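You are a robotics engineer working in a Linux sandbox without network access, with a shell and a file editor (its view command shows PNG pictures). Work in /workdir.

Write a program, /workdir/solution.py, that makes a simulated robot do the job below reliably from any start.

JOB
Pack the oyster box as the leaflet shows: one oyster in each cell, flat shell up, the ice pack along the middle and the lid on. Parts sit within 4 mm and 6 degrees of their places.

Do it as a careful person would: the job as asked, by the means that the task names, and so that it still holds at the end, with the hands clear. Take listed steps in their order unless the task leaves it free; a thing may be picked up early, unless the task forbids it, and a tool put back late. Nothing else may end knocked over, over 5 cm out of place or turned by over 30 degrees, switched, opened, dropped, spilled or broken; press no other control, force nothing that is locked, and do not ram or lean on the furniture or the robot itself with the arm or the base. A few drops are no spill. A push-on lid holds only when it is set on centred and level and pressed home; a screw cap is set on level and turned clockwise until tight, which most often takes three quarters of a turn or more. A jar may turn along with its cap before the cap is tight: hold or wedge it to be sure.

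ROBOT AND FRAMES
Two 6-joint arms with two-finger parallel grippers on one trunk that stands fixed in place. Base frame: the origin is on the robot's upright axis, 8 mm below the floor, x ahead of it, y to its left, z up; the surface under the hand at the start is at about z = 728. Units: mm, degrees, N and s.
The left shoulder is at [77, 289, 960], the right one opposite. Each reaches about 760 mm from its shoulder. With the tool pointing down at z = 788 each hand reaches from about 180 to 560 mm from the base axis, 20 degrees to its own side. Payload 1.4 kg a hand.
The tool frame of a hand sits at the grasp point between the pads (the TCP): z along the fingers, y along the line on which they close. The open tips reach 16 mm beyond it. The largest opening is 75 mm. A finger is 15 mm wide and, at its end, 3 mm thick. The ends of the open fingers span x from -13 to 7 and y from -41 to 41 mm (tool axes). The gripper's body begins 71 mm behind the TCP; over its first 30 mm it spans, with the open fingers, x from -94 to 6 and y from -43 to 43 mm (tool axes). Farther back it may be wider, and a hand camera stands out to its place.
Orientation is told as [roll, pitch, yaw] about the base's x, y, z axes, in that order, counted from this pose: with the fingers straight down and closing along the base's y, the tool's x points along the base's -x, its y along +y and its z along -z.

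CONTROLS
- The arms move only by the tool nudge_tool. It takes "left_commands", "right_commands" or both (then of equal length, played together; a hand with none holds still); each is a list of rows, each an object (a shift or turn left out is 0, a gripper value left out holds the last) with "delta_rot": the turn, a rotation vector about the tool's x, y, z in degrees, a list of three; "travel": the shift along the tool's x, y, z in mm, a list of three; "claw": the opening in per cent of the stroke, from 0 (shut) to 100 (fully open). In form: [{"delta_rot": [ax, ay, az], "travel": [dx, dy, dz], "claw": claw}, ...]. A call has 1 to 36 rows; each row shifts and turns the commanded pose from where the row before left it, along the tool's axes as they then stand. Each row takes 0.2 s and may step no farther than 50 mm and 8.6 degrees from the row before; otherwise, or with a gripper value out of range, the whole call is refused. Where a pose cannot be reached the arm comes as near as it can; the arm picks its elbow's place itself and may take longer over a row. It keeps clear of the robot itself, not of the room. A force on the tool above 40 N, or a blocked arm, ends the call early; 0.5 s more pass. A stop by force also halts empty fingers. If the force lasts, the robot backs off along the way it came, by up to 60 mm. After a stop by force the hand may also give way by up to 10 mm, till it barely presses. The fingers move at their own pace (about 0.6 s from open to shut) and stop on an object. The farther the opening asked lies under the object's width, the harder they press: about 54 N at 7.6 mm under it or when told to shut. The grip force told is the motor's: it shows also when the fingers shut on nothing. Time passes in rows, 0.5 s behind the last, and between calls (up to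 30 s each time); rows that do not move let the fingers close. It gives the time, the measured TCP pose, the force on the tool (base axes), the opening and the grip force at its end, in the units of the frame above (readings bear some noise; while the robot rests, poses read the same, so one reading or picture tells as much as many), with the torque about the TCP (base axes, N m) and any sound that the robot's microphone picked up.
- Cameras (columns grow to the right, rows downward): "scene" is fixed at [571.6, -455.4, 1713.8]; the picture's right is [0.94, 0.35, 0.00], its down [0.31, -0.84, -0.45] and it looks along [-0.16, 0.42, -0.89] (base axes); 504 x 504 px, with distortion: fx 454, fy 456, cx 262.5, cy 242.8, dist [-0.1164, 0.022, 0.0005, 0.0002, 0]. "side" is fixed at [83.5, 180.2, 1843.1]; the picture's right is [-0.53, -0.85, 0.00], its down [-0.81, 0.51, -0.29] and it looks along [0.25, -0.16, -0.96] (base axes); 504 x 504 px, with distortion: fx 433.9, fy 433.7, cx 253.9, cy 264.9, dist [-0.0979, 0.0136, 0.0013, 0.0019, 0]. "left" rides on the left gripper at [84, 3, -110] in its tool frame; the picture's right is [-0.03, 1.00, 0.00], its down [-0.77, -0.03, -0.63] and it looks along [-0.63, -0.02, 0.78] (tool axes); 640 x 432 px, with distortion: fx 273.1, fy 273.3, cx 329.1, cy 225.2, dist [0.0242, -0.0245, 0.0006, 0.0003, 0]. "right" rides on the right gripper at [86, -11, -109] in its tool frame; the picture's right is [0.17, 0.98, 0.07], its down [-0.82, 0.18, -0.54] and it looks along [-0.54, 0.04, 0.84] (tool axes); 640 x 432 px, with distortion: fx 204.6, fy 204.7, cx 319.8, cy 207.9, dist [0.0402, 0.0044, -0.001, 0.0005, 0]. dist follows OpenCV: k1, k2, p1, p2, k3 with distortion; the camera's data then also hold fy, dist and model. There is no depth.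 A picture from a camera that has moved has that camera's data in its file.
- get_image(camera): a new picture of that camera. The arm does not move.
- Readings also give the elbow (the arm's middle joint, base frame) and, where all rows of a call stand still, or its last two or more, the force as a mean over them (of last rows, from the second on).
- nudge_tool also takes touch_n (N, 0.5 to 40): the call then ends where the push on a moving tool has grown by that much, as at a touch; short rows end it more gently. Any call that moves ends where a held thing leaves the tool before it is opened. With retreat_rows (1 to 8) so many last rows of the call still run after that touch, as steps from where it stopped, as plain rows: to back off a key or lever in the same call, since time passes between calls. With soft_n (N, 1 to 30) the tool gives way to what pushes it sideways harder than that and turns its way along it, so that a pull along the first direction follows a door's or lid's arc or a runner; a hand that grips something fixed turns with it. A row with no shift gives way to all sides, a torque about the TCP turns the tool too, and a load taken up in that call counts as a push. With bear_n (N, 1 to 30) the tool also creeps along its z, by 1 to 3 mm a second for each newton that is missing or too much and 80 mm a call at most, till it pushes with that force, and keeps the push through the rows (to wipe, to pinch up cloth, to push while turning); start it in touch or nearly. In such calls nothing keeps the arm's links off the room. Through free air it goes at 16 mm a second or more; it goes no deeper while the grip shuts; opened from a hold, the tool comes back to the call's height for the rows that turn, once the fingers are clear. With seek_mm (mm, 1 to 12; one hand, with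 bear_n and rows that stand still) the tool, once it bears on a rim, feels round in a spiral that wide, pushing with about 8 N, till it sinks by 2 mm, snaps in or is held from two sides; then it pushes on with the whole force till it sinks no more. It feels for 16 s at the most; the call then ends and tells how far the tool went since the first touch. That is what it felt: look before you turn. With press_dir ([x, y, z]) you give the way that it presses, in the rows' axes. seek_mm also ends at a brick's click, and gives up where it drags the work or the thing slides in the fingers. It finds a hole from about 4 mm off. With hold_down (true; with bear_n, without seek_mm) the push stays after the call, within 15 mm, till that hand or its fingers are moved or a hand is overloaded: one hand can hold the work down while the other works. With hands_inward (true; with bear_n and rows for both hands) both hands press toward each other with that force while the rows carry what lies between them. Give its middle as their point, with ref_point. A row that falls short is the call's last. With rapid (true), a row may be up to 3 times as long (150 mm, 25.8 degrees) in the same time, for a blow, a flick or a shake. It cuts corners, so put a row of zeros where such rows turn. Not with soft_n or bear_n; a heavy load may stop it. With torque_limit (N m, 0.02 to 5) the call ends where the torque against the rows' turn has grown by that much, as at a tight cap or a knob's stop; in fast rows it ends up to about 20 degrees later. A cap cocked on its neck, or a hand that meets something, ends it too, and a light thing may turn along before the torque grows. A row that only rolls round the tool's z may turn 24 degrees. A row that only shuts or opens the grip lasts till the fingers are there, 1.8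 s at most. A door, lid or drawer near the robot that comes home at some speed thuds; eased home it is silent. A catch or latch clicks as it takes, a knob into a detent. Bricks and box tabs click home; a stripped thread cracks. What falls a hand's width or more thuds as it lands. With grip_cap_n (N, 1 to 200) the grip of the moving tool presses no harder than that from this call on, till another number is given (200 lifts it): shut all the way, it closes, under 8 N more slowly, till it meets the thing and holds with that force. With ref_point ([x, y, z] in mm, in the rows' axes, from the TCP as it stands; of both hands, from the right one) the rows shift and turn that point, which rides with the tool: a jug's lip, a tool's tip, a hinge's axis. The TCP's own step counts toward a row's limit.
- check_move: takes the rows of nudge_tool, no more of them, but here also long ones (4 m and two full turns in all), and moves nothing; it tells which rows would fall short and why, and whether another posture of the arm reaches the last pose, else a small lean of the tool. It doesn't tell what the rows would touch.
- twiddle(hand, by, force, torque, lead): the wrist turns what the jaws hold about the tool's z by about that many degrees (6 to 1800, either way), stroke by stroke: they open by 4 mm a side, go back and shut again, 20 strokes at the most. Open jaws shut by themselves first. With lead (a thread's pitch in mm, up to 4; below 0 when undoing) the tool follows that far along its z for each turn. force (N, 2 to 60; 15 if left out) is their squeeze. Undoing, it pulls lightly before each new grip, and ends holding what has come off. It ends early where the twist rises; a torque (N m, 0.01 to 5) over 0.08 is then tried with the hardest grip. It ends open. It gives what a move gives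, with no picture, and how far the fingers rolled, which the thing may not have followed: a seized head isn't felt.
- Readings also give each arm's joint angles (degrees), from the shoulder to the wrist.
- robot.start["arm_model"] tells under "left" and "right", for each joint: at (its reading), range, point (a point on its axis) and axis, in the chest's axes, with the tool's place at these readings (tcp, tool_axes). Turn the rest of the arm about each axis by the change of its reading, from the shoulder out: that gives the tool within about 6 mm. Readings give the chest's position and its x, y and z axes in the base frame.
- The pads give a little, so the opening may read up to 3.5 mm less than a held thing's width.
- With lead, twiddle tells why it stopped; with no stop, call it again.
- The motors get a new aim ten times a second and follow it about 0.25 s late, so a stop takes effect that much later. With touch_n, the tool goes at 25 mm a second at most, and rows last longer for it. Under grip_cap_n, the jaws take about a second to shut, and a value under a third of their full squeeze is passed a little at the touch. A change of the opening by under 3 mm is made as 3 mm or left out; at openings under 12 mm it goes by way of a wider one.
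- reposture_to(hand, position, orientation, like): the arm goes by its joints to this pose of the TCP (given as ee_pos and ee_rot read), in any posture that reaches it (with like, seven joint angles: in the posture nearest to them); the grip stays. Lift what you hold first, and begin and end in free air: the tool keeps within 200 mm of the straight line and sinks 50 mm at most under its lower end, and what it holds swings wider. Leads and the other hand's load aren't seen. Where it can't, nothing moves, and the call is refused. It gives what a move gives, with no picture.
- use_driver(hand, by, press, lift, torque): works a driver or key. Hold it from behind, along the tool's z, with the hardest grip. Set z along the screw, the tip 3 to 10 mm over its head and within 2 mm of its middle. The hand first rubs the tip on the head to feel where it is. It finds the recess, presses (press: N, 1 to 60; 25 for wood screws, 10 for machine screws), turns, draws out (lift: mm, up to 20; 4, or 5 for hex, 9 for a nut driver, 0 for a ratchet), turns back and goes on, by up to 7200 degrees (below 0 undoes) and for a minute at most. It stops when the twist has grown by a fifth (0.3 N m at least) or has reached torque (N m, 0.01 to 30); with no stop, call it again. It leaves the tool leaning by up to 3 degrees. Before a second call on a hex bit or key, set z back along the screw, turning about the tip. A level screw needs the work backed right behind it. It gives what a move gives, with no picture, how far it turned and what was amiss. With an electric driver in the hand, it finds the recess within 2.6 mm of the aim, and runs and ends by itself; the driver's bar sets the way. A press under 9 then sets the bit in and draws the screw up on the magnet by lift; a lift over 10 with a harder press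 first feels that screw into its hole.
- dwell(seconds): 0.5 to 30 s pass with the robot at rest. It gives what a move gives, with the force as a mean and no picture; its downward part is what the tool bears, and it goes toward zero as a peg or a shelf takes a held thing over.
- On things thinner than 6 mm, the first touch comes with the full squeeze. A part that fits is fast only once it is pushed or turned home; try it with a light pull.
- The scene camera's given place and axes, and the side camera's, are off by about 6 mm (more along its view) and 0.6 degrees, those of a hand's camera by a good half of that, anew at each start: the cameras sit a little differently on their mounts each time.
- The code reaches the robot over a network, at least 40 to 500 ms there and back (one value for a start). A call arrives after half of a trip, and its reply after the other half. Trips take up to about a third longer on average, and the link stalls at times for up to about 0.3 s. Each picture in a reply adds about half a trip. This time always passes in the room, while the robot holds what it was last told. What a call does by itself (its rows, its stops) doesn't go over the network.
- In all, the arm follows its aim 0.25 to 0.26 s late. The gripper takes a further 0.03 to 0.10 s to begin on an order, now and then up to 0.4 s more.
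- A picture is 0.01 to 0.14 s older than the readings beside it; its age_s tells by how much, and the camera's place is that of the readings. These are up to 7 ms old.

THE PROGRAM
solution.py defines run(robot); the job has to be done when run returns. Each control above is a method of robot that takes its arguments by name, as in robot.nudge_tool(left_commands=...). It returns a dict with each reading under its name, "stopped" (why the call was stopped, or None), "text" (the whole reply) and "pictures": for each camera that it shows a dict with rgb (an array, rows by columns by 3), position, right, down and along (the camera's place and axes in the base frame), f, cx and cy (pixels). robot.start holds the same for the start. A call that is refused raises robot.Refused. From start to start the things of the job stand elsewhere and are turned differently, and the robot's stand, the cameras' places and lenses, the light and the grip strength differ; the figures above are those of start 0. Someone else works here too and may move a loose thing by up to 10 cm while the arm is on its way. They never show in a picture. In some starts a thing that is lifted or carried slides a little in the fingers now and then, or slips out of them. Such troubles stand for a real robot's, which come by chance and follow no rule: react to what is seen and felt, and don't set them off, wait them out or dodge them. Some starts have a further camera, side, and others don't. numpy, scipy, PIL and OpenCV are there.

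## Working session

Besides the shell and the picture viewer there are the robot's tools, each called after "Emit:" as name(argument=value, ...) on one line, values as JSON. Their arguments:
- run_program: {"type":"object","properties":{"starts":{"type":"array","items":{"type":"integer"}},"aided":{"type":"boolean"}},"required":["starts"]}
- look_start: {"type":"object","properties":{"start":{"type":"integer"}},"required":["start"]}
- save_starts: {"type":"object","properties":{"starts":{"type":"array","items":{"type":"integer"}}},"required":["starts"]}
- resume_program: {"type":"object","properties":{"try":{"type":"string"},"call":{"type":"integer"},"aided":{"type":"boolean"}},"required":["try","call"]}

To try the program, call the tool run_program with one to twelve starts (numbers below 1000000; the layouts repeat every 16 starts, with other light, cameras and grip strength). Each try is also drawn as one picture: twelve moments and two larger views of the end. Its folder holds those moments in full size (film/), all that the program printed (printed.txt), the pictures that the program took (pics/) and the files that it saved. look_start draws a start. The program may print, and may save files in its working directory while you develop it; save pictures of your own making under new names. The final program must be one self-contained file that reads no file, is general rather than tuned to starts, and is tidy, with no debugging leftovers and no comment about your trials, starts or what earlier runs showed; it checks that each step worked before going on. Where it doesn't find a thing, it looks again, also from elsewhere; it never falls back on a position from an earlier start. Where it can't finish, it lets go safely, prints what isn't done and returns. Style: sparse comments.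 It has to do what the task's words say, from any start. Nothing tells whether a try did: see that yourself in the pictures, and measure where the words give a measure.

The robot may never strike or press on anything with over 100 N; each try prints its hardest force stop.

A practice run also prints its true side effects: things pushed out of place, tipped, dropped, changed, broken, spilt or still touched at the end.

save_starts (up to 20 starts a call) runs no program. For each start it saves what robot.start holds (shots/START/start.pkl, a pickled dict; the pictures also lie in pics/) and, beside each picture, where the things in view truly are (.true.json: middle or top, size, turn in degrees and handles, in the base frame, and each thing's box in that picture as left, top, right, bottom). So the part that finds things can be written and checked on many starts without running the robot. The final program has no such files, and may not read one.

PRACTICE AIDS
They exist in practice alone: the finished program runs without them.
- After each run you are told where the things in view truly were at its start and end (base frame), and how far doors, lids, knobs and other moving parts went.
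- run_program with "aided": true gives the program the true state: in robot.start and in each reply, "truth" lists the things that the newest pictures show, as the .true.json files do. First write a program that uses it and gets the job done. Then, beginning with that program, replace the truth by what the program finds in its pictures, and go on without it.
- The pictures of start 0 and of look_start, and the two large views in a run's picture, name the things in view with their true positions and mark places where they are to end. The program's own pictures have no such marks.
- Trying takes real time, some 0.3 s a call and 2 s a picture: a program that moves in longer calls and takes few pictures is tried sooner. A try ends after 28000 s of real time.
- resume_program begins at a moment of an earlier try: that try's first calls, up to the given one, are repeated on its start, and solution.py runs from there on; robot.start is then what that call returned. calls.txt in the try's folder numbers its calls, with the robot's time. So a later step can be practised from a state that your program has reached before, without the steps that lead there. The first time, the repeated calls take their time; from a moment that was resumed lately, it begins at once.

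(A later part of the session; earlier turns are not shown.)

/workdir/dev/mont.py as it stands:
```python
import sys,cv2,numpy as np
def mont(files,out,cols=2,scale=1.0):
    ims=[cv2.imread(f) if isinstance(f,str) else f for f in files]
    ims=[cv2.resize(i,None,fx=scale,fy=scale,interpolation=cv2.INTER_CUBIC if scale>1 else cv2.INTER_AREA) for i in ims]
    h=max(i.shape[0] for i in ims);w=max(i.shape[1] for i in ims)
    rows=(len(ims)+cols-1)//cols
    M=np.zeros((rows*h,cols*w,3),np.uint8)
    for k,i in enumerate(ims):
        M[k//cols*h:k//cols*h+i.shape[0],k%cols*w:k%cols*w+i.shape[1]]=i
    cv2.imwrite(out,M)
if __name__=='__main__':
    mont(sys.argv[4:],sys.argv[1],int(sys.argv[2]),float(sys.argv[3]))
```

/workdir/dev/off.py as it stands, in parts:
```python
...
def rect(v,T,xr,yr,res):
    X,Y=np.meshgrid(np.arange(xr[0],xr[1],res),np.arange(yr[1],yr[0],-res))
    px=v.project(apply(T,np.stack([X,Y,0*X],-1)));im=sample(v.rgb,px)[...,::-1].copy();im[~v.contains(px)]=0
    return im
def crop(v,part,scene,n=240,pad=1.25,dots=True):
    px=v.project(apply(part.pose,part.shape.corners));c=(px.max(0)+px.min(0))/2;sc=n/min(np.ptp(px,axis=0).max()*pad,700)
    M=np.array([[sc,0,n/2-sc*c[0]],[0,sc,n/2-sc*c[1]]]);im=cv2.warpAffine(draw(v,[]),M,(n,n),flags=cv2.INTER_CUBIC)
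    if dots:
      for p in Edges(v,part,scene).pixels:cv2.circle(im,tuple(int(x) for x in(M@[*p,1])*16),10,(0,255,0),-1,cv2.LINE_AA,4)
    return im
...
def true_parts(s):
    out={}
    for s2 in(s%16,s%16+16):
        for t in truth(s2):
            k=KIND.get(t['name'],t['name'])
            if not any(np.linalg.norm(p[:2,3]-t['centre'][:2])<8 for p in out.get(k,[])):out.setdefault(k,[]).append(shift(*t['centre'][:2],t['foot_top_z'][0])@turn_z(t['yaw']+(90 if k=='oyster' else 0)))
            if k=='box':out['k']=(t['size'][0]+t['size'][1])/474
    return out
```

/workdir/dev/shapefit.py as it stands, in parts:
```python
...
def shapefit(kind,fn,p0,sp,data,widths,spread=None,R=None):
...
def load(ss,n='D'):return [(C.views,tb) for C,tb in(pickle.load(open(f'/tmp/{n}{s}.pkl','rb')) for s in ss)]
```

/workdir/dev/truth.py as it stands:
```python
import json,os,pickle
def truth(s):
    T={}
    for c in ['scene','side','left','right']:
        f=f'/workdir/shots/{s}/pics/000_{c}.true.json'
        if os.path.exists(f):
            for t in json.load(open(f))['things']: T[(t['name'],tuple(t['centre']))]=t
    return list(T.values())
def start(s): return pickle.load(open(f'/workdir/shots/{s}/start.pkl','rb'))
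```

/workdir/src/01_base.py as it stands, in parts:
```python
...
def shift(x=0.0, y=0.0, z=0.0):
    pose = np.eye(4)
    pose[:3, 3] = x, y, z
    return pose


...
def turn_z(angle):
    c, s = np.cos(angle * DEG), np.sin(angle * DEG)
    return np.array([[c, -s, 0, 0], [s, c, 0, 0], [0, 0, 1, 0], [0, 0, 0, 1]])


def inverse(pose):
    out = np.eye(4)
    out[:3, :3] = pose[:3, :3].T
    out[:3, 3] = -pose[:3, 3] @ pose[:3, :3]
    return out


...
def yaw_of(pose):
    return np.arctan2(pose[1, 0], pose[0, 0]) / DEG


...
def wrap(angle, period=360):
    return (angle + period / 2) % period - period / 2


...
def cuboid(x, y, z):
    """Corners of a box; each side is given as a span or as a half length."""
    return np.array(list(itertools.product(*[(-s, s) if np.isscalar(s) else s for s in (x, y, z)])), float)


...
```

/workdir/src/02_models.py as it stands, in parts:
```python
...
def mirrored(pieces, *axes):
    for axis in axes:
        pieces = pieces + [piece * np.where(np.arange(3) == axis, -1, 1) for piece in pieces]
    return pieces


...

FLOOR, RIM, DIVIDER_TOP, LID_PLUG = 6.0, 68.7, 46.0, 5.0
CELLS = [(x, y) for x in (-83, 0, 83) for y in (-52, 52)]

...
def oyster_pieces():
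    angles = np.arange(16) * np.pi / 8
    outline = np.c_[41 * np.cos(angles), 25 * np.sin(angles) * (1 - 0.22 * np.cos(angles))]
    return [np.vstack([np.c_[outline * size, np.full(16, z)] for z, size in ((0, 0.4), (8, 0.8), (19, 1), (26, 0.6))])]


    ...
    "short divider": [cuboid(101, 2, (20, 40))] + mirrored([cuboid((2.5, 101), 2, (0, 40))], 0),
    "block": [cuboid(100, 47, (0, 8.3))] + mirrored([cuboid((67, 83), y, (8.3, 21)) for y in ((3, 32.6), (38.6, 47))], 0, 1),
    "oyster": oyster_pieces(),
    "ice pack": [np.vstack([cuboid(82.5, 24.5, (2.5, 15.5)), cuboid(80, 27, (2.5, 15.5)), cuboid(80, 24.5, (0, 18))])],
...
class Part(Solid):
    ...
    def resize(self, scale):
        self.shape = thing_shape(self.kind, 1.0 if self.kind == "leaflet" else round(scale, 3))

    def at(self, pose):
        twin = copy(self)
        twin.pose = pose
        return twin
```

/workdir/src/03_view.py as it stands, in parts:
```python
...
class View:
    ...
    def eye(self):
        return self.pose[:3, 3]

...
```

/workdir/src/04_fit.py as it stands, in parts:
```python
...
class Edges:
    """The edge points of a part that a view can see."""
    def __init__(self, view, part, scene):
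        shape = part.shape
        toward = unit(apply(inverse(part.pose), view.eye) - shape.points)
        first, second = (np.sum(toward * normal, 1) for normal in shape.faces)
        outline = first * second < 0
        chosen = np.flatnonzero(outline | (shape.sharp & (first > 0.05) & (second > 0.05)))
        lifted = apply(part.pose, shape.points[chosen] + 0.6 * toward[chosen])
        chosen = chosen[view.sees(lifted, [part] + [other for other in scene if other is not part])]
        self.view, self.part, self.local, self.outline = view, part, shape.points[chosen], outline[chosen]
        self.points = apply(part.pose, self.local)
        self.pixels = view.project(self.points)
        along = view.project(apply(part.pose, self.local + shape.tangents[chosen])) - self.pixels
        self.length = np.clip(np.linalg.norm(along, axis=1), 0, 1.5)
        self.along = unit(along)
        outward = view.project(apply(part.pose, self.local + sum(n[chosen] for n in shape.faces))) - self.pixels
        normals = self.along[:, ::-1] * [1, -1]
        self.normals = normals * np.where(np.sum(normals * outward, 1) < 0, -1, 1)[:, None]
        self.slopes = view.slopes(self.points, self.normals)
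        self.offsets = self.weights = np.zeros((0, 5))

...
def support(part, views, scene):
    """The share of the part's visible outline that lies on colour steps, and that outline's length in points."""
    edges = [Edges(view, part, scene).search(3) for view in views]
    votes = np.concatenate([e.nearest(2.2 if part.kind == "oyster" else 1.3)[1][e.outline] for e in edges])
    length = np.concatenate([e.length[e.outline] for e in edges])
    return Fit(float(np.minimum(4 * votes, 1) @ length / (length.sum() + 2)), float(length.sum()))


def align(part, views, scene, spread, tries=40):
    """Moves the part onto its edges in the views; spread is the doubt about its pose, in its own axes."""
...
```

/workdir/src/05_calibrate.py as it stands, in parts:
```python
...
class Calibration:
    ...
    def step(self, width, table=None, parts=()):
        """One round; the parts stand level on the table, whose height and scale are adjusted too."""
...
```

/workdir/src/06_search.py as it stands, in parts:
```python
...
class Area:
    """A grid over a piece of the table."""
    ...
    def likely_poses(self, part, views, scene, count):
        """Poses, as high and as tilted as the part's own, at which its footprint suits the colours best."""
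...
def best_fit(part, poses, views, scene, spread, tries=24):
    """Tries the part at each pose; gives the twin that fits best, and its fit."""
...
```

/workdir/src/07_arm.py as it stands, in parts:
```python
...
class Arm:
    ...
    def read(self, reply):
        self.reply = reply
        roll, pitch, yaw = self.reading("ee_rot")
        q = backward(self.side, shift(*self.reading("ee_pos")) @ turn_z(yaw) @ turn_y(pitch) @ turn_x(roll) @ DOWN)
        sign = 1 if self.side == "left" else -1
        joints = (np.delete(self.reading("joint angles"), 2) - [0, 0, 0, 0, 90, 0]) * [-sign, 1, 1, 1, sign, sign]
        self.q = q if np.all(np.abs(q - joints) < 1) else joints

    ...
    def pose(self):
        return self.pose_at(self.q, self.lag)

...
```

```bash
cd /workdir/dev && export OMP_NUM_THREADS=1 OPENBLAS_NUM_THREADS=1 && cat > t_oy.py <<'E'
from off import *
FLAT=lambda d,a,z=.01:(d,d,z,.01,.01,a)
for s in map(int,sys.argv[1:]):
    C,tb=pickle.load(open(f'/tmp/D{s}.pkl','rb'));tb.resize(tb.height,tb.scale);V=C.views;T=true_parts(s);t=time.time()
    for w in(1,.7,.6):C.step(w,tb,tb.parts)
    pickle.dump((C,tb),open(f'/tmp/D{s}.pkl','wb'))
    B=T['box'][0];G=B@turn_z(180*round((yaw_of(tb.parts[0].pose)-yaw_of(B))/180))@inverse(tb.parts[0].pose)
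    o=[]
    for X in T['oyster']:
        p=tb.new('oyster',10.5);Q=inverse(G)@X;Q[2,3]=p.pose[2,3];p.pose=Q;f=align(p,V,tb.parts,FLAT(3,2));o.append(p)
    tb.parts+=o
    print(s,len(o),[round((X[2,3]-B[2,3])/T['k'],1) for X in T['oyster']],[np.round(support(p,V,tb.parts).share,2) for p in tb.parts],flush=True)
    pickle.dump((C,tb),open(f'/tmp/E{s}.pkl','wb'))
E
(python3 t_oy.py 16 17 18 19 20 21 22 23 > /tmp/a.txt &  python3 t_oy.py 24 25 26 27 28 29 30 31 > /tmp/b.txt; wait); cat /tmp/a.txt /tmp/b.txt | sed 's/np.float64//g'
```

```text
16 6 [(10.9), (10.9), (10.9), (10.9), (10.9), (10.9)] [(0.97), (0.99), (0.56), (0.93), (0.94), (0.86), (0.89), (0.91), (0.95)]
17 6 [(10.5), (10.5), (10.5), (10.5), (10.5), (10.5)] [(0.97), (0.98), (0.84), (0.95), (0.89), (0.9), (0.83), (0.91), (0.9)]
18 6 [(10.2), (10.2), (10.2), (10.2), (10.2), (10.2)] [(0.95), (0.96), (0.68), (0.84), (0.9), (0.87), (0.82), (0.87), (0.89)]
19 6 [(10.2), (10.2), (10.2), (10.2), (10.2), (10.2)] [(0.97), (0.97), (0.63), (0.85), (0.9), (0.88), (0.91), (0.85), (0.88)]
20 6 [(9.0), (9.0), (9.0), (9.0), (9.0), (9.0)] [(0.95), (0.97), (0.66), (0.95), (0.93), (0.9), (0.91), (0.9), (0.89)]
21 6 [(10.7), (10.7), (10.7), (10.7), (10.7), (10.7)] [(0.98), (0.92), (0.86), (0.88), (0.96), (0.91), (0.93), (0.93), (0.88)]
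22 6 [(10.8), (10.8), (10.8), (10.8), (10.8), (10.8)] [(0.94), (0.96), (0.56), (0.91), (0.91), (0.89), (0.87), (0.92), (0.92)]
23 6 [(9.5), (9.5), (9.5), (9.5), (9.5), (9.5)] [(0.96), (0.96), (0.69), (0.84), (0.84), (0.89), (0.87), (0.91), (0.85)]
24 6 [(11.7), (11.7), (11.7), (11.7), (11.7), (11.7)] [(0.96), (0.97), (0.53), (0.96), (0.9), (0.94), (0.9), (0.92), (0.94)]
25 6 [(10.4), (10.4), (10.4), (10.4), (10.4), (10.4)] [(0.94), (0.98), (0.68), (0.74), (0.74), (0.82), (0.63), (0.67), (0.7)]
26 6 [(9.6), (9.6), (9.6), (9.6), (9.6), (9.6)] [(0.96), (0.98), (0.54), (0.91), (0.92), (0.9), (0.87), (0.89), (0.9)]
27 6 [(10.8), (10.8), (10.8), (10.8), (10.8), (10.8)] [(0.95), (0.77), (0.51), (0.91), (0.9), (0.87), (0.9), (0.9), (0.88)]
28 6 [(10.5), (10.5), (10.5), (10.5), (10.5), (10.5)] [(0.96), (0.97), (0.53), (0.93), (0.94), (0.92), (0.9), (0.87), (0.92)]
29 6 [(10.5), (10.5), (10.5), (10.5), (10.5), (10.5)] [(0.97), (0.96), (0.63), (0.92), (0.94), (0.91), (0.95), (0.93), (0.93)]
30 6 [(9.8), (9.8), (9.8), (9.8), (9.8), (9.8)] [(0.95), (0.98), (0.71), (0.89), (0.92), (0.87), (0.93), (0.91), (0.87)]
31 6 [(10.6), (10.6), (10.6), (10.6), (10.6), (10.6)] [(0.95), (0.96), (0.72), (0.91), (0.91), (0.92), (0.88), (0.94), (0.87)]
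```

```bash
cd /workdir/dev && export OMP_NUM_THREADS=1 OPENBLAS_NUM_THREADS=1 && cat > t_oy2.py <<'E'
from shapefit import *
ss=[16,17,20,22,24,29,31]
data=load(ss,'E')
def fn(p):
    a=np.arange(16)*np.pi/8;c=np.cos(a)
    o=np.c_[p[0]*c,p[1]*np.sin(a)*(1-p[2]/25*c+p[3]/25*np.cos(2*a))+p[4]*np.cos(2*a)]
    return [np.vstack([np.c_[o*s/40+(x,0),np.full(16,z)+t*c] for z,s,x,t in((0,p[5],p[6],0),(p[7],p[8],p[9],0),(p[10],40,0,p[11]),(p[12],p[13],p[14],p[15]))])]
p=shapefit('oyster',fn,[41,25,5.5,0,0,16,0,8,32,0,20,0,26,24,0,0],[2,2,3,2,2,3,3,.1,3,3,3,2,2,4,3,2],data,(1.5,1.2,1,1,.8,.8))
R=[]
for s,(V,tb) in zip(ss,data):
    T=true_parts(s);B=T['box'][0];G=B@turn_z(180*round((yaw_of(tb.parts[0].pose)-yaw_of(B))/180))@inverse(tb.parts[0].pose)
    P=np.array([(G@p.pose)[:2,3] for p in tb.parts[3:]]);X=np.array([X[:2,3] for X in T['oyster']])
    # solve common shift + local offset
    A=np.vstack([np.c_[np.eye(2),[[-x[1]],[x[0]]],x[:,None],Q[:2,:2]] for Q,x in zip(T['oyster'],X-X.mean(0))]);b=(P-X).ravel();x=np.linalg.lstsq(A,b)[0]
    print(s,x,'res',(A@x-b).std().round(2),np.array([wrap(yaw_of(G@p.pose)-yaw_of(Q)) for p,Q in zip(tb.parts[3:],T['oyster'])]))
V,tb=data[0];ims=[]
for p in tb.parts[3:6]:
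    W=sorted(V,key=lambda v:-len(Edges(v,p,tb.parts).points)/np.linalg.norm(v.eye-p.middle))[:6]
    ims+=[crop(v,p,tb.parts,200) for v in W]
mont(ims,'/workdir/v/a.png',6)
E
time python3 t_oy2.py
```

```text
1.5 [41.15 24.43  4.81 -0.65  0.09 15.97  0.19  7.96 32.21 -0.43 19.96 -0.04 26.45 24.6   0.09  0.13] 0.9060062078118275
1.2 [41.27 24.08  4.35 -1.09  0.14 14.11  0.07  7.95 32.31 -0.67 19.98 -0.08 26.72 25.28  0.27  0.22] 0.915270535819421
1 [41.36 23.87  4.02 -1.39  0.16 16.    0.    7.95 32.31 -0.86 20.   -0.11 26.75 25.52  0.81  0.1 ] 0.9216573258518688
1 [41.43 23.7   3.7  -1.62  0.18 13.83  0.13  7.95 32.33 -0.99 20.03 -0.17 27.04 25.42  0.34  0.04] 0.9254918600758318
0.8 [41.48 23.61  3.47 -1.74  0.19 16.    0.    7.96 32.33 -1.08 20.06 -0.19 26.96 25.91  0.64 -0.21] 0.9284441386075676
0.8 [41.52 23.52  3.24 -1.85  0.2  13.78  0.12  7.95 32.33 -1.18 20.1  -0.22 26.95 26.29  0.33 -0.34] 0.9298480835881163
16 [ 0.15 -0.1   0.01  0.01  2.73  0.11] res 0.9 [ 1.89 -5.33  0.77  2.56  2.85 -0.4 ]
17 [-1.52  0.84 -0.02 -0.    1.56 -1.  ] res 1.36 [0.05 5.2  3.95 0.26 1.15 2.05]
20 [-0.23 -2.2   0.    0.03  4.35  1.79] res 1.13 [-7.59 -3.79 -2.78  2.03  0.99  0.17]
22 [-0.53 -1.46 -0.    0.01  2.58  1.14] res 1.75 [-2.07  1.18  1.29  1.94  1.57  1.99]
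24 [ 0.11  0.81  0.01 -0.    1.13 -1.14] res 0.97 [-0.11  1.52 -7.19 -3.38  6.13  3.31]
29 [-3.12  2.21  0.    0.01  3.62 -0.41] res 1.32 [ 0.98  1.32  0.86  0.87 -0.96  0.92]
31 [-0.7   0.37  0.01 -0.    4.89  0.34] res 1.45 [ 0.61  2.87  1.88 -1.78 -5.8  -2.02]
real	0m27.044s
user	0m26.794s
sys	0m0.141s
```

View /workdir/v/a.png

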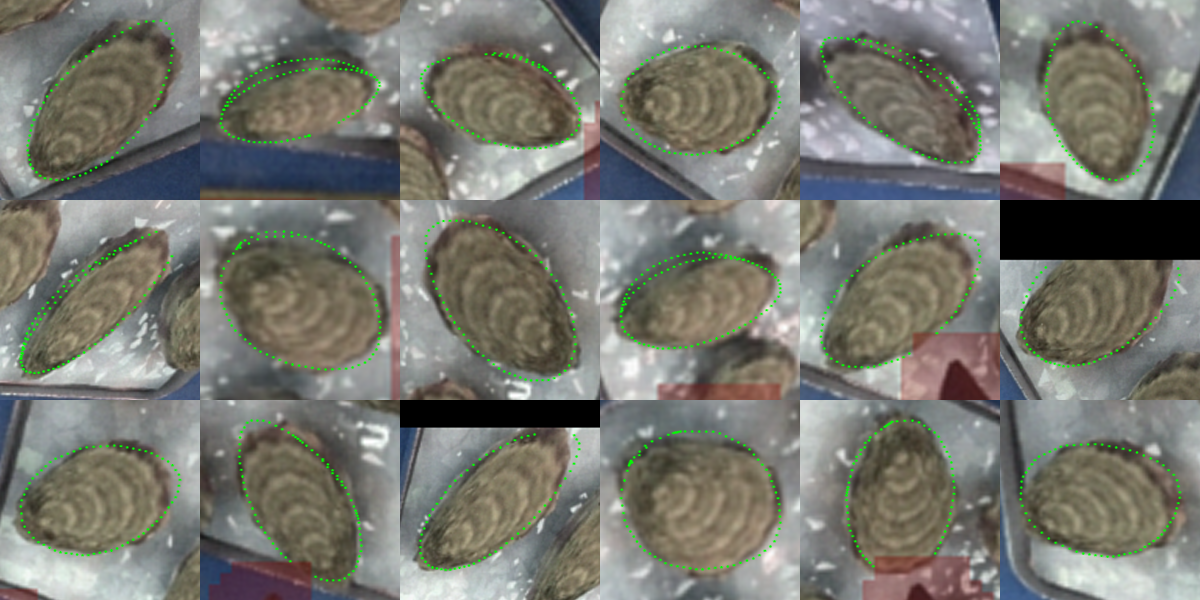

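```bash
cd /workdir/dev && export OMP_NUM_THREADS=1 OPENBLAS_NUM_THREADS=1 && sed -i "s/(90 if k=='oyster' else 0)/(-90 if k=='oyster' else 0)/" off.py && sed -i "/for w in(1,.7,.6)/d" t_oy.py && (python3 t_oy.py 16 17 18 19 20 21 22 23 > /tmp/a.txt &  python3 t_oy.py 24 25 26 27 28 29 30 31 > /tmp/b.txt; wait); cat /tmp/a.txt /tmp/b.txt | sed 's/np.float64//g' | cut -d']' -f2; python3 t_oy2.py
```

```text
 [(0.97), (0.99), (0.56), (0.99), (0.99), (0.99), (0.99), (0.99), (0.99)
 [(0.97), (0.98), (0.84), (0.97), (0.94), (0.95), (0.92), (0.97), (0.97)
 [(0.95), (0.96), (0.68), (0.91), (0.95), (0.94), (0.94), (0.94), (0.97)
 [(0.97), (0.97), (0.63), (0.97), (0.96), (0.92), (0.97), (0.97), (0.96)
 [(0.95), (0.97), (0.66), (0.97), (0.98), (0.98), (0.98), (0.99), (0.99)
 [(0.98), (0.92), (0.86), (0.97), (0.98), (0.97), (0.98), (0.98), (0.98)
 [(0.94), (0.96), (0.56), (0.93), (0.97), (0.98), (0.94), (0.98), (0.95)
 [(0.96), (0.96), (0.69), (0.85), (0.87), (0.95), (0.88), (0.91), (0.93)
 [(0.96), (0.97), (0.53), (0.96), (0.95), (0.98), (0.96), (0.95), (0.97)
 [(0.94), (0.98), (0.68), (0.76), (0.76), (0.83), (0.63), (0.66), (0.67)
 [(0.96), (0.98), (0.54), (0.98), (0.99), (0.99), (0.99), (0.98), (0.98)
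 [(0.95), (0.77), (0.51), (0.95), (0.95), (0.97), (0.96), (0.96), (0.98)
 [(0.96), (0.97), (0.53), (0.98), (0.98), (0.98), (0.99), (0.98), (0.99)
 [(0.97), (0.96), (0.63), (0.97), (0.98), (0.97), (0.98), (0.98), (0.97)
 [(0.95), (0.98), (0.71), (0.98), (0.98), (0.97), (0.97), (0.98), (0.98)
 [(0.95), (0.96), (0.72), (0.97), (0.94), (0.97), (0.95), (0.98), (0.98)
1.5 [41.1  24.81  6.06 -0.24 -0.14 16.41  1.32  7.88 32.23  0.59 20.36  0.19 26.   24.    0.    0.  ] 0.9766347674367566
1.2 [41.18 24.68  6.45 -0.37 -0.24 16.75  2.31  7.82 32.35  0.86 20.6   0.3  26.   24.    0.    0.  ] 0.9766984840896407
1 [41.22 24.6   6.72 -0.43 -0.3  16.78  3.65  7.8  32.45  1.14 20.75  0.37 26.   24.    0.    0.  ] 0.9766642559696563
1 [41.25 24.53  6.94 -0.48 -0.35 17.33  4.82  7.83 32.59  1.41 20.88  0.4  26.   24.    0.    0.  ] 0.9758294610875822
0.8 [41.27 24.5   7.06 -0.49 -0.38 17.61  5.86  7.83 32.65  1.6  20.95  0.41 26.   24.    0.    0.  ] 0.9762488705853962
0.8 [41.29 24.48  7.16 -0.5  -0.4  18.56  5.33  7.85 32.72  1.76 21.02  0.41 26.   24.    0.    0.  ] 0.9761663419658613
16 [ 1.47 -1.01  0.    0.    0.33 -0.16] res 0.3 [1.15 1.6  0.8  1.72 1.1  1.04]
17 [-2.85  0.13 -0.01  0.    0.71 -0.12] res 0.22 [ 0.38 -0.62  0.17  0.14  0.03 -0.12]
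20 [-2.44 -2.17 -0.    0.    0.85 -0.11] res 0.32 [-1.04  0.43  1.17 -0.03  0.7   0.98]
22 [ 0.24 -1.1   0.    0.    0.41 -0.44] res 0.2 [ 0.2   0.54 -1.11  1.52 -0.09 -0.68]
24 [ 0.01  0.51  0.    0.    1.31 -0.17] res 0.47 [ 0.14 -0.89 -1.56 -0.59  1.29  4.44]
29 [-3.3  -0.31 -0.01 -0.    0.64 -0.52] res 0.15 [-0.86  0.44 -0.25  1.86 -0.77  0.12]
31 [-1.27  0.17 -0.    0.    0.57 -0.25] res 0.22 [ 0.06 -0.19  1.31 -0.53 -0.38  0.54]
```

View /workdir/v/a.png

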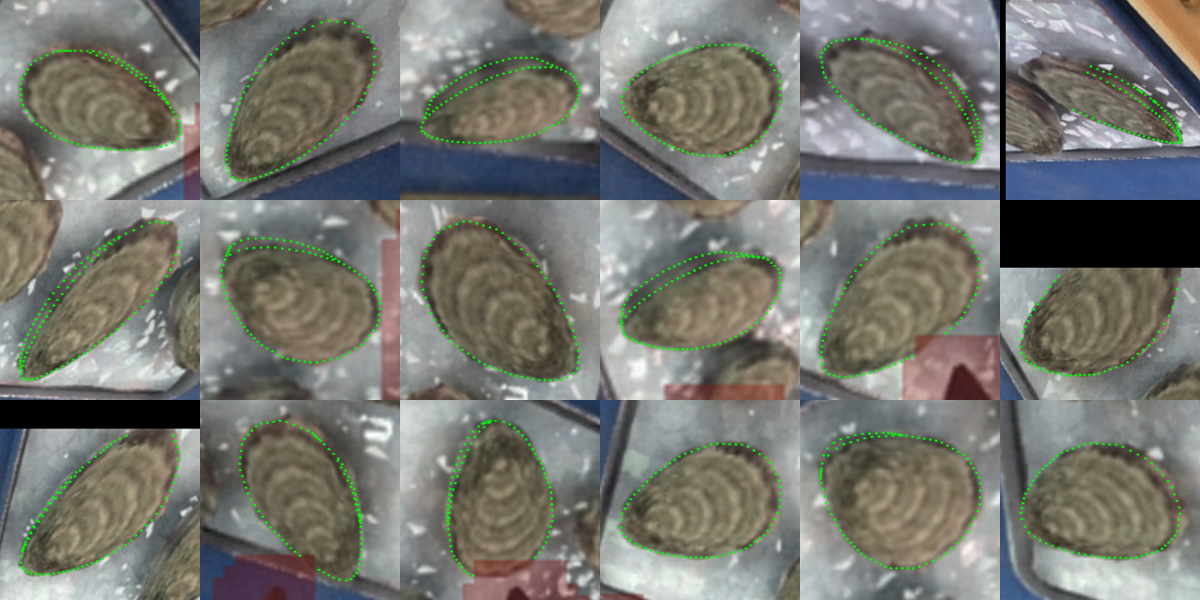

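```bash
cd /workdir/dev && export OMP_NUM_THREADS=1 OPENBLAS_NUM_THREADS=1 && python3 - <<'E'
p='../src/02_models.py';s=open(p).read()
s=s.replace("np.c_[41 * np.cos(angles), 25 * np.sin(angles) * (1 - 0.22 * np.cos(angles))]","np.c_[0.6 + 41.3 * np.cos(angles), 24.9 * np.sin(angles) * (1 - 0.28 * np.cos(angles))]")
s=s.replace("((0, 0.4), (8, 0.8), (19, 1), (26, 0.6))","((0, 0.4), (8, 0.8), (21, 1), (26, 0.6))")
open(p,'w').write(s)
E
cat > t_div.py <<'E'
from off import *
FLAT=lambda d,a,z=.01:(d,d,z,.01,.01,a)
ims=[]
for s in map(int,sys.argv[1:]):
    C,tb=pickle.load(open(f'/tmp/D{s}.pkl','rb'));tb.resize(tb.height,tb.scale);V=C.views;T=true_parts(s);A=Area((0,-520),(950,800));t=time.time()
    B=T['box'][0];G=B@turn_z(180*round((yaw_of(tb.parts[0].pose)-yaw_of(B))/180))@inverse(tb.parts[0].pose)
    X=inverse(G)@T['short divider'][0];p=tb.new('block').at(X@shift(z=-8.3*tb.scale))
    W=sorted(V,key=lambda v:-len(Edges(v,p,tb.parts).points)/np.linalg.norm(v.eye-p.middle))[:5]
    ims+=[crop(v,p,tb.parts,240,dots=False) for v in W]
mont(ims,'/workdir/v/a.png',5)
E
python3 t_div.py 16 18 27 24 25
```

```text
(no output)
```

View /workdir/v/a.png

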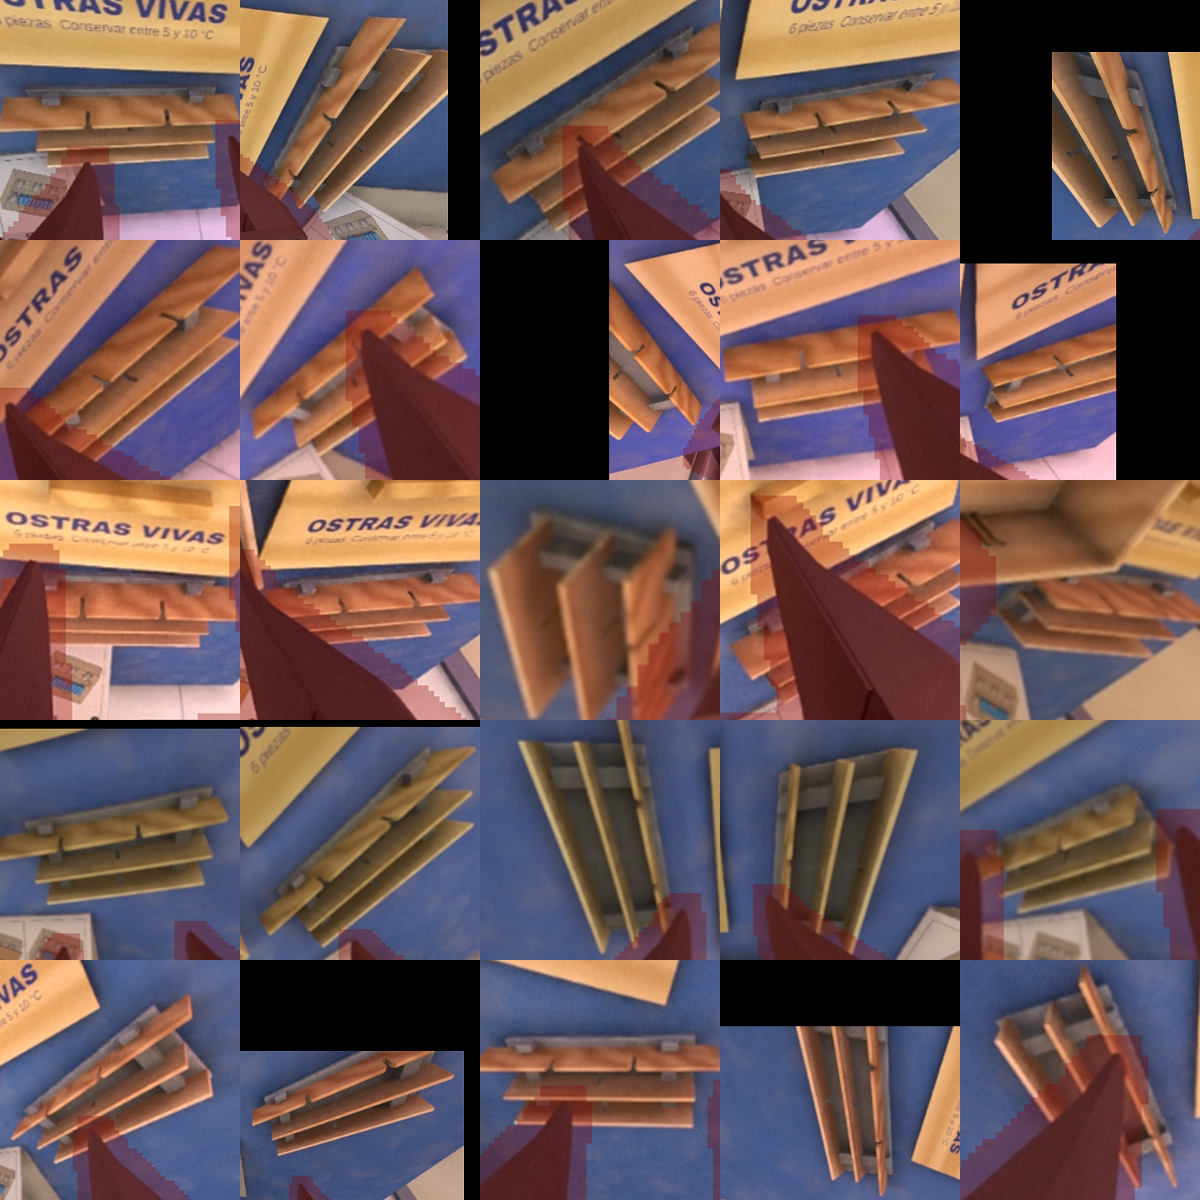

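```bash
cd /workdir/dev && export OMP_NUM_THREADS=1 OPENBLAS_NUM_THREADS=1 && cat truth.py && ls ../shots | tr '\n' ' ' && python3 - <<'E'
from off import *
import collections
c=collections.Counter()
for s in map(int,os.listdir('../shots')):
    for t in truth(s):c[t['name'],t.get('tilt')]+=1
print(c)
for s in range(16):
    T=true_parts(s);B=T['box'][0]
    print(s,'k %.2f'%T['k'],' '.join('%s %d %d %d'%(k[:4],*T[k][0][:2,3],yaw_of(T[k][0])) for k in('box','lid','block','ice pan','ice pack','leaflet') if k in T))
E
```

```text
import json,os,pickle
def truth(s):
    T={}
    for c in ['scene','side','left','right']:
        f=f'/workdir/shots/{s}/pics/000_{c}.true.json'
        if os.path.exists(f):
            for t in json.load(open(f))['things']: T[(t['name'],tuple(t['centre']))]=t
    return list(T.values())
def start(s): return pickle.load(open(f'/workdir/shots/{s}/start.pkl','rb'))
0 1 10 11 12 13 14 15 16 17 18 19 2 20 21 22 23 24 25 26 27 28 29 3 30 31 34 4 43 5 50 59 6 7 8 9 Counter({('cupped oyster', 0): 216, ('short divider', 0): 72, ('oyster box', 0): 36, ('long divider', 0): 36, ('ice pack', 0): 36, ('box lid', 0): 36, ('ice pan', 0): 36, ('divider block', 0): 26, ('leaflet', 0): 16, ('yellow gift tin', 0): 6, ('yellow gift tin', 180): 3})
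0 k 1.01 box 394 88 166 lid 406 375 -104 bloc 590 341 -101 ice  302 -196 -110 ice  560 -279 97
1 k 1.05 box 472 80 -178 lid 467 395 -103 bloc 666 343 -104 ice  364 -206 -102 ice  571 -294 -74
2 k 0.98 box 419 125 -91 lid 464 415 -81 bloc 672 441 -92 ice  393 -201 -103 ice  702 -209 -121
3 k 0.98 box 343 253 -168 lid 215 547 -83 bloc 410 566 -84 ice  360 -56 -76 ice  590 -35 111 leaf 643 342 -79
4 k 1.00 box 476 128 -7 lid 425 452 91 bloc 610 465 -89 ice  447 -173 -102 ice  728 -130 160
5 k 0.93 box 350 322 99 lid 148 596 -71 bloc 375 603 -89 ice  344 -51 -74 ice  663 -4 -133 leaf 623 453 -73
6 k 0.92 box 437 142 -173 lid 378 481 -102 bloc 574 408 -102 ice  309 -223 -97 ice  597 -197 81 leaf 739 154 -95
7 k 1.05 box 395 243 124 lid 308 565 106 bloc 541 593 -66 ice  444 -95 -81 ice  731 -45 -148 leaf 762 273 -73
8 k 0.94 box 367 100 11 lid 286 390 -83 bloc 492 383 -84 ice  387 -194 -82 ice  556 -108 -78 leaf 713 129 -90
9 k 0.96 box 326 128 -178 lid 252 387 -84 bloc 440 487 -68 ice  279 -191 -90 ice  470 -206 -93 leaf 617 122 -89
10 k 0.93 box 491 54 -14 lid 476 427 -110 bloc 658 284 -102 ice  348 -236 -108 ice  567 -232 -119
11 k 1.02 box 489 73 -83 lid 555 378 -106 ice  436 -261 -105 ice  646 -218 -108
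12 k 0.95 box 350 246 -88 lid 235 552 -87 bloc 501 582 -113 ice  402 -105 -83 ice  621 -183 88 leaf 669 216 -76
13 k 0.95 box 306 250 8 lid 171 579 -81 bloc 371 572 -77 ice  385 -90 -68 ice  565 -28 95 leaf 668 237 -72
14 k 1.02 box 450 105 -139 lid 451 437 -99 bloc 635 381 -103 ice  322 -206 -108 ice  575 -222 168 leaf 763 64 -107
15 k 0.95 box 329 237 -168 lid 208 511 -72 bloc 425 559 -97 ice  350 -62 -78 ice  631 -110 2 leaf 605 198 -77
```

```bash
cd /workdir/dev && export OMP_NUM_THREADS=1 OPENBLAS_NUM_THREADS=1 && python3 - <<'E'
from off import *
for s in sorted(map(int,os.listdir('../shots'))):
    for t in truth(s):
        if 'tin' in t['name']:print(s,t['centre'],t['size'])
ims=[]
for s in range(16,32):
    C,tb=pickle.load(open(f'/tmp/D{s}.pkl','rb'));V=C.views
    I=np.array([rect(v,shift(z=tb.height+5)@turn_z(-90),(-850,550),(0,950),4) for v in V]).astype(np.float32);I[I.sum(-1)==0]=np.nan
    im=np.nan_to_num(np.nanmedian(I,0)).astype(np.uint8)
    for y in(300,-300):cv2.circle(im,((850-y)//4,(950-60)//4),526//4,(255,255,255),1)
    cv2.putText(im,str(s),(5,20),0,.6,(0,255,0),2);ims.append(im)
mont(ims,'/workdir/v/a.png',4)
E
```

```text
7 [574.0, -632.0, 730.0] [110.0, 58.0, 22.0]
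8 [521.0, -850.0, 723.0] [106.0, 56.0, 23.0]
12 [491.0, -710.0, 740.0] [102.0, 54.0, 22.0]
19 [483.0, -639.0, 723.0] [103.0, 54.0, 23.0]
20 [453.0, -725.0, 727.0] [102.0, 54.0, 22.0]
21 [459.0, -599.0, 740.0] [107.0, 56.0, 23.0]
23 [574.0, -632.0, 730.0] [110.0, 58.0, 22.0]
31 [546.0, -631.0, 725.0] [110.0, 58.0, 23.0]
59 [337.0, -804.0, 740.0] [104.0, 55.0, 23.0]<stdin>:9: RuntimeWarning: All-NaN slice encountered
```

View /workdir/v/a.png

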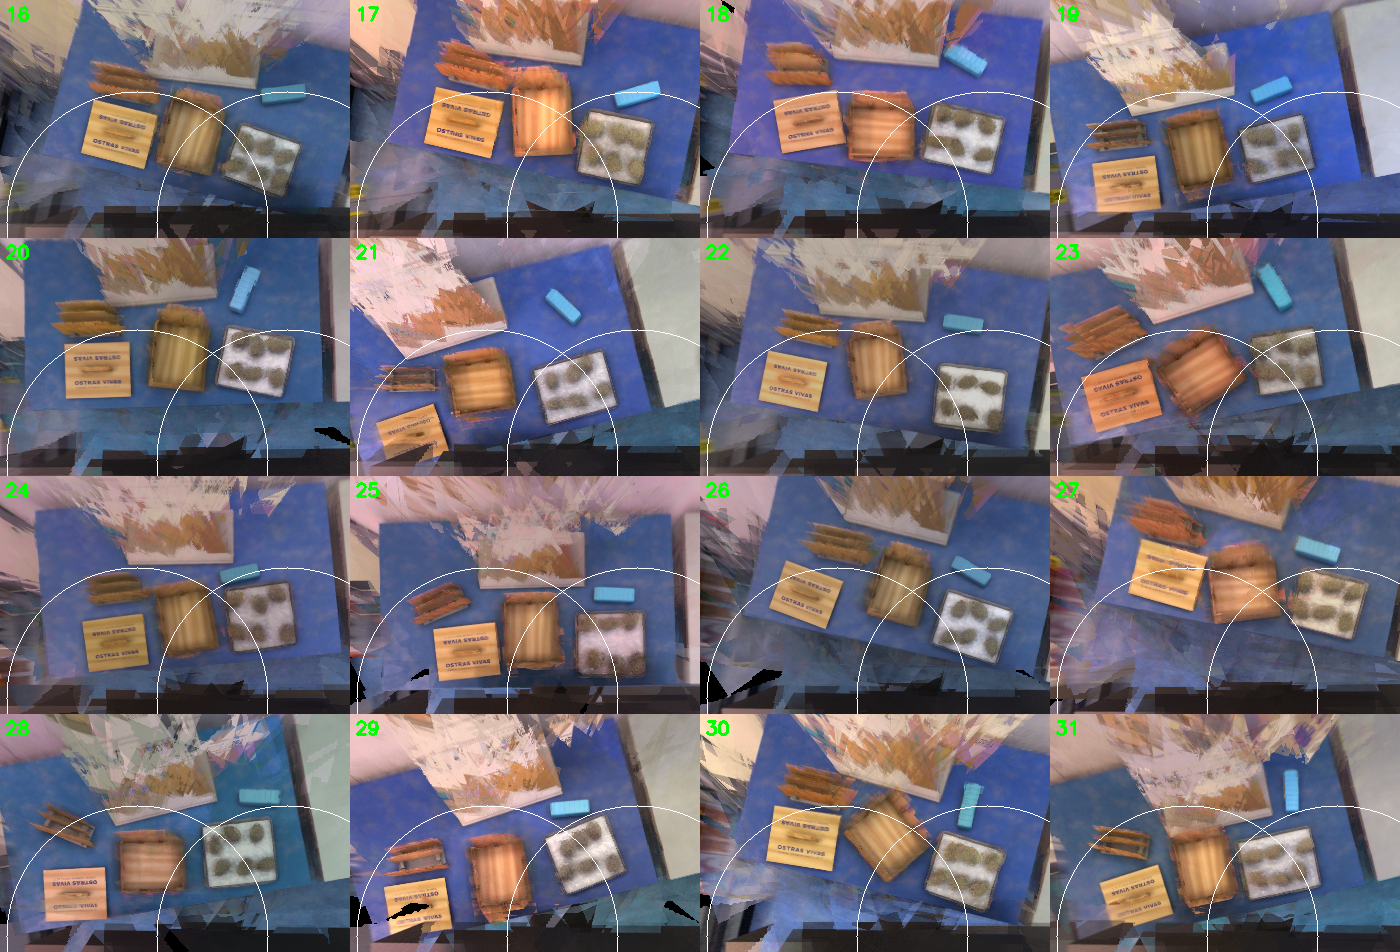

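```bash
cd /workdir/dev && export OMP_NUM_THREADS=1 OPENBLAS_NUM_THREADS=1 && python3 - <<'E'
p='../src/02_models.py';s=open(p).read()
s=s.replace("FLOOR, RIM, DIVIDER_TOP, LID_PLUG = 6.0, 68.7, 46.0, 5.0","FLOOR, RIM, DIVIDER_TOP, LID_PLUG = 6.0, 68.7, 46.0, 5.0\nBLOCK_PLATE, BLOCK_PITCH, ICE_LEVEL, PAN_RIM = 8.3, 35.6, 10.3, 19.0")
s=s.replace('''    "block": [cuboid(100, 47, (0, 8.3))] + mirrored([cuboid((67, 83), y, (8.3, 21)) for y in ((3, 32.6), (38.6, 47))], 0, 1),
''','''    "block": [cuboid(100, 47, (0, BLOCK_PLATE))]
             + mirrored([cuboid((67, 83), y, (BLOCK_PLATE, 21)) for y in ((3, 32.6), (38.6, 47))], 0, 1),
    "dividers": [cuboid(105, 42, (0, 36))],
''')
open(p,'w').write(s)
p='../src/04_fit.py';s=open(p).read()
s=s.replace('''        chosen = np.flatnonzero(outline | (shape.sharp & (first > 0.05) & (second > 0.05)))
''','''        shaded = shape.points[:, 2] < (4 if part.kind == "ice pack" else -1)
        chosen = np.flatnonzero((outline | (shape.sharp & (first > 0.05) & (second > 0.05))) & ~shaded)
''')
open(p,'w').write(s)
E
cat > t_div.py <<'E'
from off import *
def level(x,y,a,z=.01):return (x,y,z,.01,.01,a)
ims=[]
for s in map(int,sys.argv[1:]):
    C,tb=pickle.load(open(f'/tmp/D{s}.pkl','rb'));tb.resize(tb.height,tb.scale);V=C.views;T=true_parts(s);A=Area((0,-520),(950,800),5);t=time.time();k=tb.scale
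    B=T['box'][0];G=B@turn_z(180*round((yaw_of(tb.parts[0].pose)-yaw_of(B))/180))@inverse(tb.parts[0].pose)
    def rep(p,f):
        Q=G@p.pose
        d=min([(np.linalg.norm(X[:2,3]-Q[:2,3]),(inverse(X)@Q)[:3,3],wrap(yaw_of(Q)-yaw_of(X),360 if p.kind=='oyster' else 180)) for X in T.get(p.kind,[Q])],key=lambda x:x[0])
        print(p.kind[:4],'%.2f %3.0f'%f,'(%.0f %.0f %.0f'%tuple(d[1]),'%.1f)'%d[2],end=' | ')
    print(s,end=' ')
    rep(tb.parts[2],support(tb.parts[2],V,tb.parts))
    R=[]
    for X in A.likely_poses(tb.new('dividers',BLOCK_PLATE),V,tb.parts,2):
      for flip in(0,180):
        Y=X@turn_z(flip)
        D=[tb.new(kind).at(Y@shift(0,y*k*BLOCK_PITCH)) for kind,y in(('long divider',-1),('short divider',0),('short divider',1))]
        F=[]
        for i,d in enumerate(D):
            sc=tb.parts+D[:i]+D[i+1:]
            D[i],f=best_fit(d,[d.pose]+[d.pose@shift(0,-12,-BLOCK_PLATE*k)]*(i==0),V,sc,level(10,6,3),40);F.append(f)
        R.append((sum(map(merit,F)),D,F))
    print(np.array([r[0] for r in R]),end=' ')
    _,D,F=max(R,key=lambda r:r[0]);tb.parts+=D
    for d in D:rep(d,align(d,V,tb.parts,level(4,2,1)))
    b=tb.new('block').at(D[1].pose@shift(z=-BLOCK_PLATE*k));rep(b,align(b,V,tb.parts,level(6,1,1)));tb.parts.append(b)
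    print('t %.1f'%(time.time()-t),flush=True)
    pickle.dump((C,tb),open(f'/tmp/F{s}.pkl','wb'))
E
(python3 t_div.py 16 17 18 19 20 21 22 23 > /tmp/a.txt &  python3 t_div.py 24 25 26 27 28 29 30 31 > /tmp/b.txt; wait); cat /tmp/a.txt /tmp/b.txt
```

```text
16 ice  0.96 337 (-0 -3 -0 0.6) | [2.47 2.76 1.13 1.11] long 0.95 1293 (-0 -4 0 0.2) | shor 0.96 777 (-0 5 0 0.2) | shor 0.93 573 (-3 5 0 0.0) | bloc 0.89 558 (-1 -3 -0 0.6) | t 4.3
17 ice  0.98 402 (2 -2 -0 -0.2) | [2.1  2.31 0.74 0.74] long 0.83 893 (2 -3 -0 -2.2) | shor 0.91 546 (-19 40 -0 -0.4) | shor 0.75 486 (-10 2 -0 -0.7) | bloc 0.39 421 (3 -40 -0 0.5) | t 3.3
18 ice  0.88 144 (2 1 0 0.3) | [1.85 2.68 1.91 2.14] long 0.94 1055 (0 -1 -0 0.2) | shor 0.92 577 (-3 0 0 0.1) | shor 0.91 331 (-6 3 0 -0.2) | bloc 0.83 121 (1 -0 -0 -0.2) | t 3.3
19 ice  0.97 379 (-1 2 -0 0.1) | [2.44 2.7  0.89 0.93] long 0.92 761 (2 -0 0 0.3) | shor 0.93 754 (-2 -0 0 0.2) | shor 0.92 781 (-3 0 0 -0.1) | bloc 0.93 574 (2 1 -0 -0.1) | t 3.6
20 ice  0.95 248 (-2 4 -0 -0.7) | [1.95 2.24 0.85 0.84] long 0.91 1405 (1 -0 0 -0.2) | shor 0.92 807 (-2 0 0 -0.2) | shor 0.88 622 (-5 1 0 -0.4) | bloc 0.88 524 (-0 2 -0 -0.3) | t 4.0
21 ice  0.98 295 (-2 2 -0 0.1) | [2.54 2.79 1.04 1.27] long 0.95 659 (-0 -2 -0 0.7) | shor 0.97 568 (-0 2 -0 0.7) | shor 0.96 630 (-0 3 -0 0.5) | bloc 0.97 530 (-0 -1 -0 0.5) | t 3.7
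22 ice  0.85 309 (0 -3 0 -0.1) | [2.54 2.8  0.86 1.14] long 0.94 1394 (-0 -2 1 0.3) | shor 0.96 952 (0 2 1 0.3) | shor 0.95 732 (1 2 1 0.6) | bloc 0.91 585 (-0 -0 -0 0.3) | t 4.5
23 ice  0.93 269 (-3 1 -0 0.3) | [2.31 2.73 1.89 2.5 ] long 0.93 1269 (-0 -4 1 0.7) | shor 0.91 778 (0 4 1 0.5) | shor 0.95 754 (-0 4 1 0.6) | bloc 0.96 411 (-1 -2 -0 0.6) | t 4.0
24 ice  0.92 380 (-0 -2 -0 0.0) | [2.5  2.78 1.98 2.03] long 0.92 1572 (1 -1 -0 -0.1) | shor 0.94 1248 (-1 1 -0 0.2) | shor 0.97 1120 (-2 1 -0 0.2) | bloc 0.90 763 (1 0 -0 0.5) | t 4.9
25 ice  0.97 536 (-3 3 -0 0.8) | [2.36 2.59 1.94 1.91] long 0.94 1460 (0 -5 -0 0.5) | shor 0.85 1155 (-0 5 -0 0.7) | shor 0.85 1032 (0 6 -0 0.8) | bloc 0.93 684 (-1 -3 -0 0.5) | t 4.3
26 ice  0.95 396 (-0 0 -0 0.3) | [2.13 2.55 0.76 0.8 ] long 0.91 1140 (0 -2 -0 0.5) | shor 0.94 504 (-0 3 -0 0.9) | shor 0.88 449 (-0 10 -0 1.4) | bloc 0.93 412 (-1 -0 -0 0.8) | t 3.7
27 ice  0.93 277 (-1 -0 -0 0.3) | [2.4  2.73 1.77 2.36] long 0.93 693 (-0 -3 -1 -0.1) | shor 0.98 360 (-1 3 -1 -0.1) | shor 0.96 312 (-1 3 -1 0.1) | bloc 0.83 318 (0 0 0 0.0) | t 3.4
28 ice  0.94 280 (-2 3 -0 -0.2) | [2.13 2.37 0.82 0.97] long 0.94 1026 (2 2 -0 -0.8) | shor 0.94 702 (-3 -1 -0 -0.1) | shor 0.59 659 (-3 17 -0 11.7) | bloc 0.91 636 (2 2 -0 0.2) | t 3.9
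29 ice  0.97 327 (-1 3 -0 -0.4) | [2.05 2.76 1.13 1.29] long 0.98 827 (2 1 -0 -0.7) | shor 0.96 749 (-3 -1 -0 0.1) | shor 0.95 773 (-3 0 -0 -0.5) | bloc 0.97 514 (3 1 -0 -0.4) | t 3.7
30 ice  0.96 322 (-3 -0 -0 0.4) | [2.38 2.73 2.   2.37] long 0.95 1223 (0 -3 1 0.1) | shor 0.93 700 (-3 4 1 0.0) | shor 0.92 512 (-3 4 1 0.0) | bloc 0.93 439 (-0 -1 -0 0.1) | t 4.0
31 ice  0.89 295 (1 -2 -0 -0.4) | [2.58 2.79 0.91 1.11] long 0.95 907 (3 1 -0 -0.4) | shor 0.96 935 (-3 -0 -0 0.1) | shor 0.94 932 (-3 -1 -0 0.2) | bloc 0.92 694 (2 1 -0 0.1) | t 4.2
```

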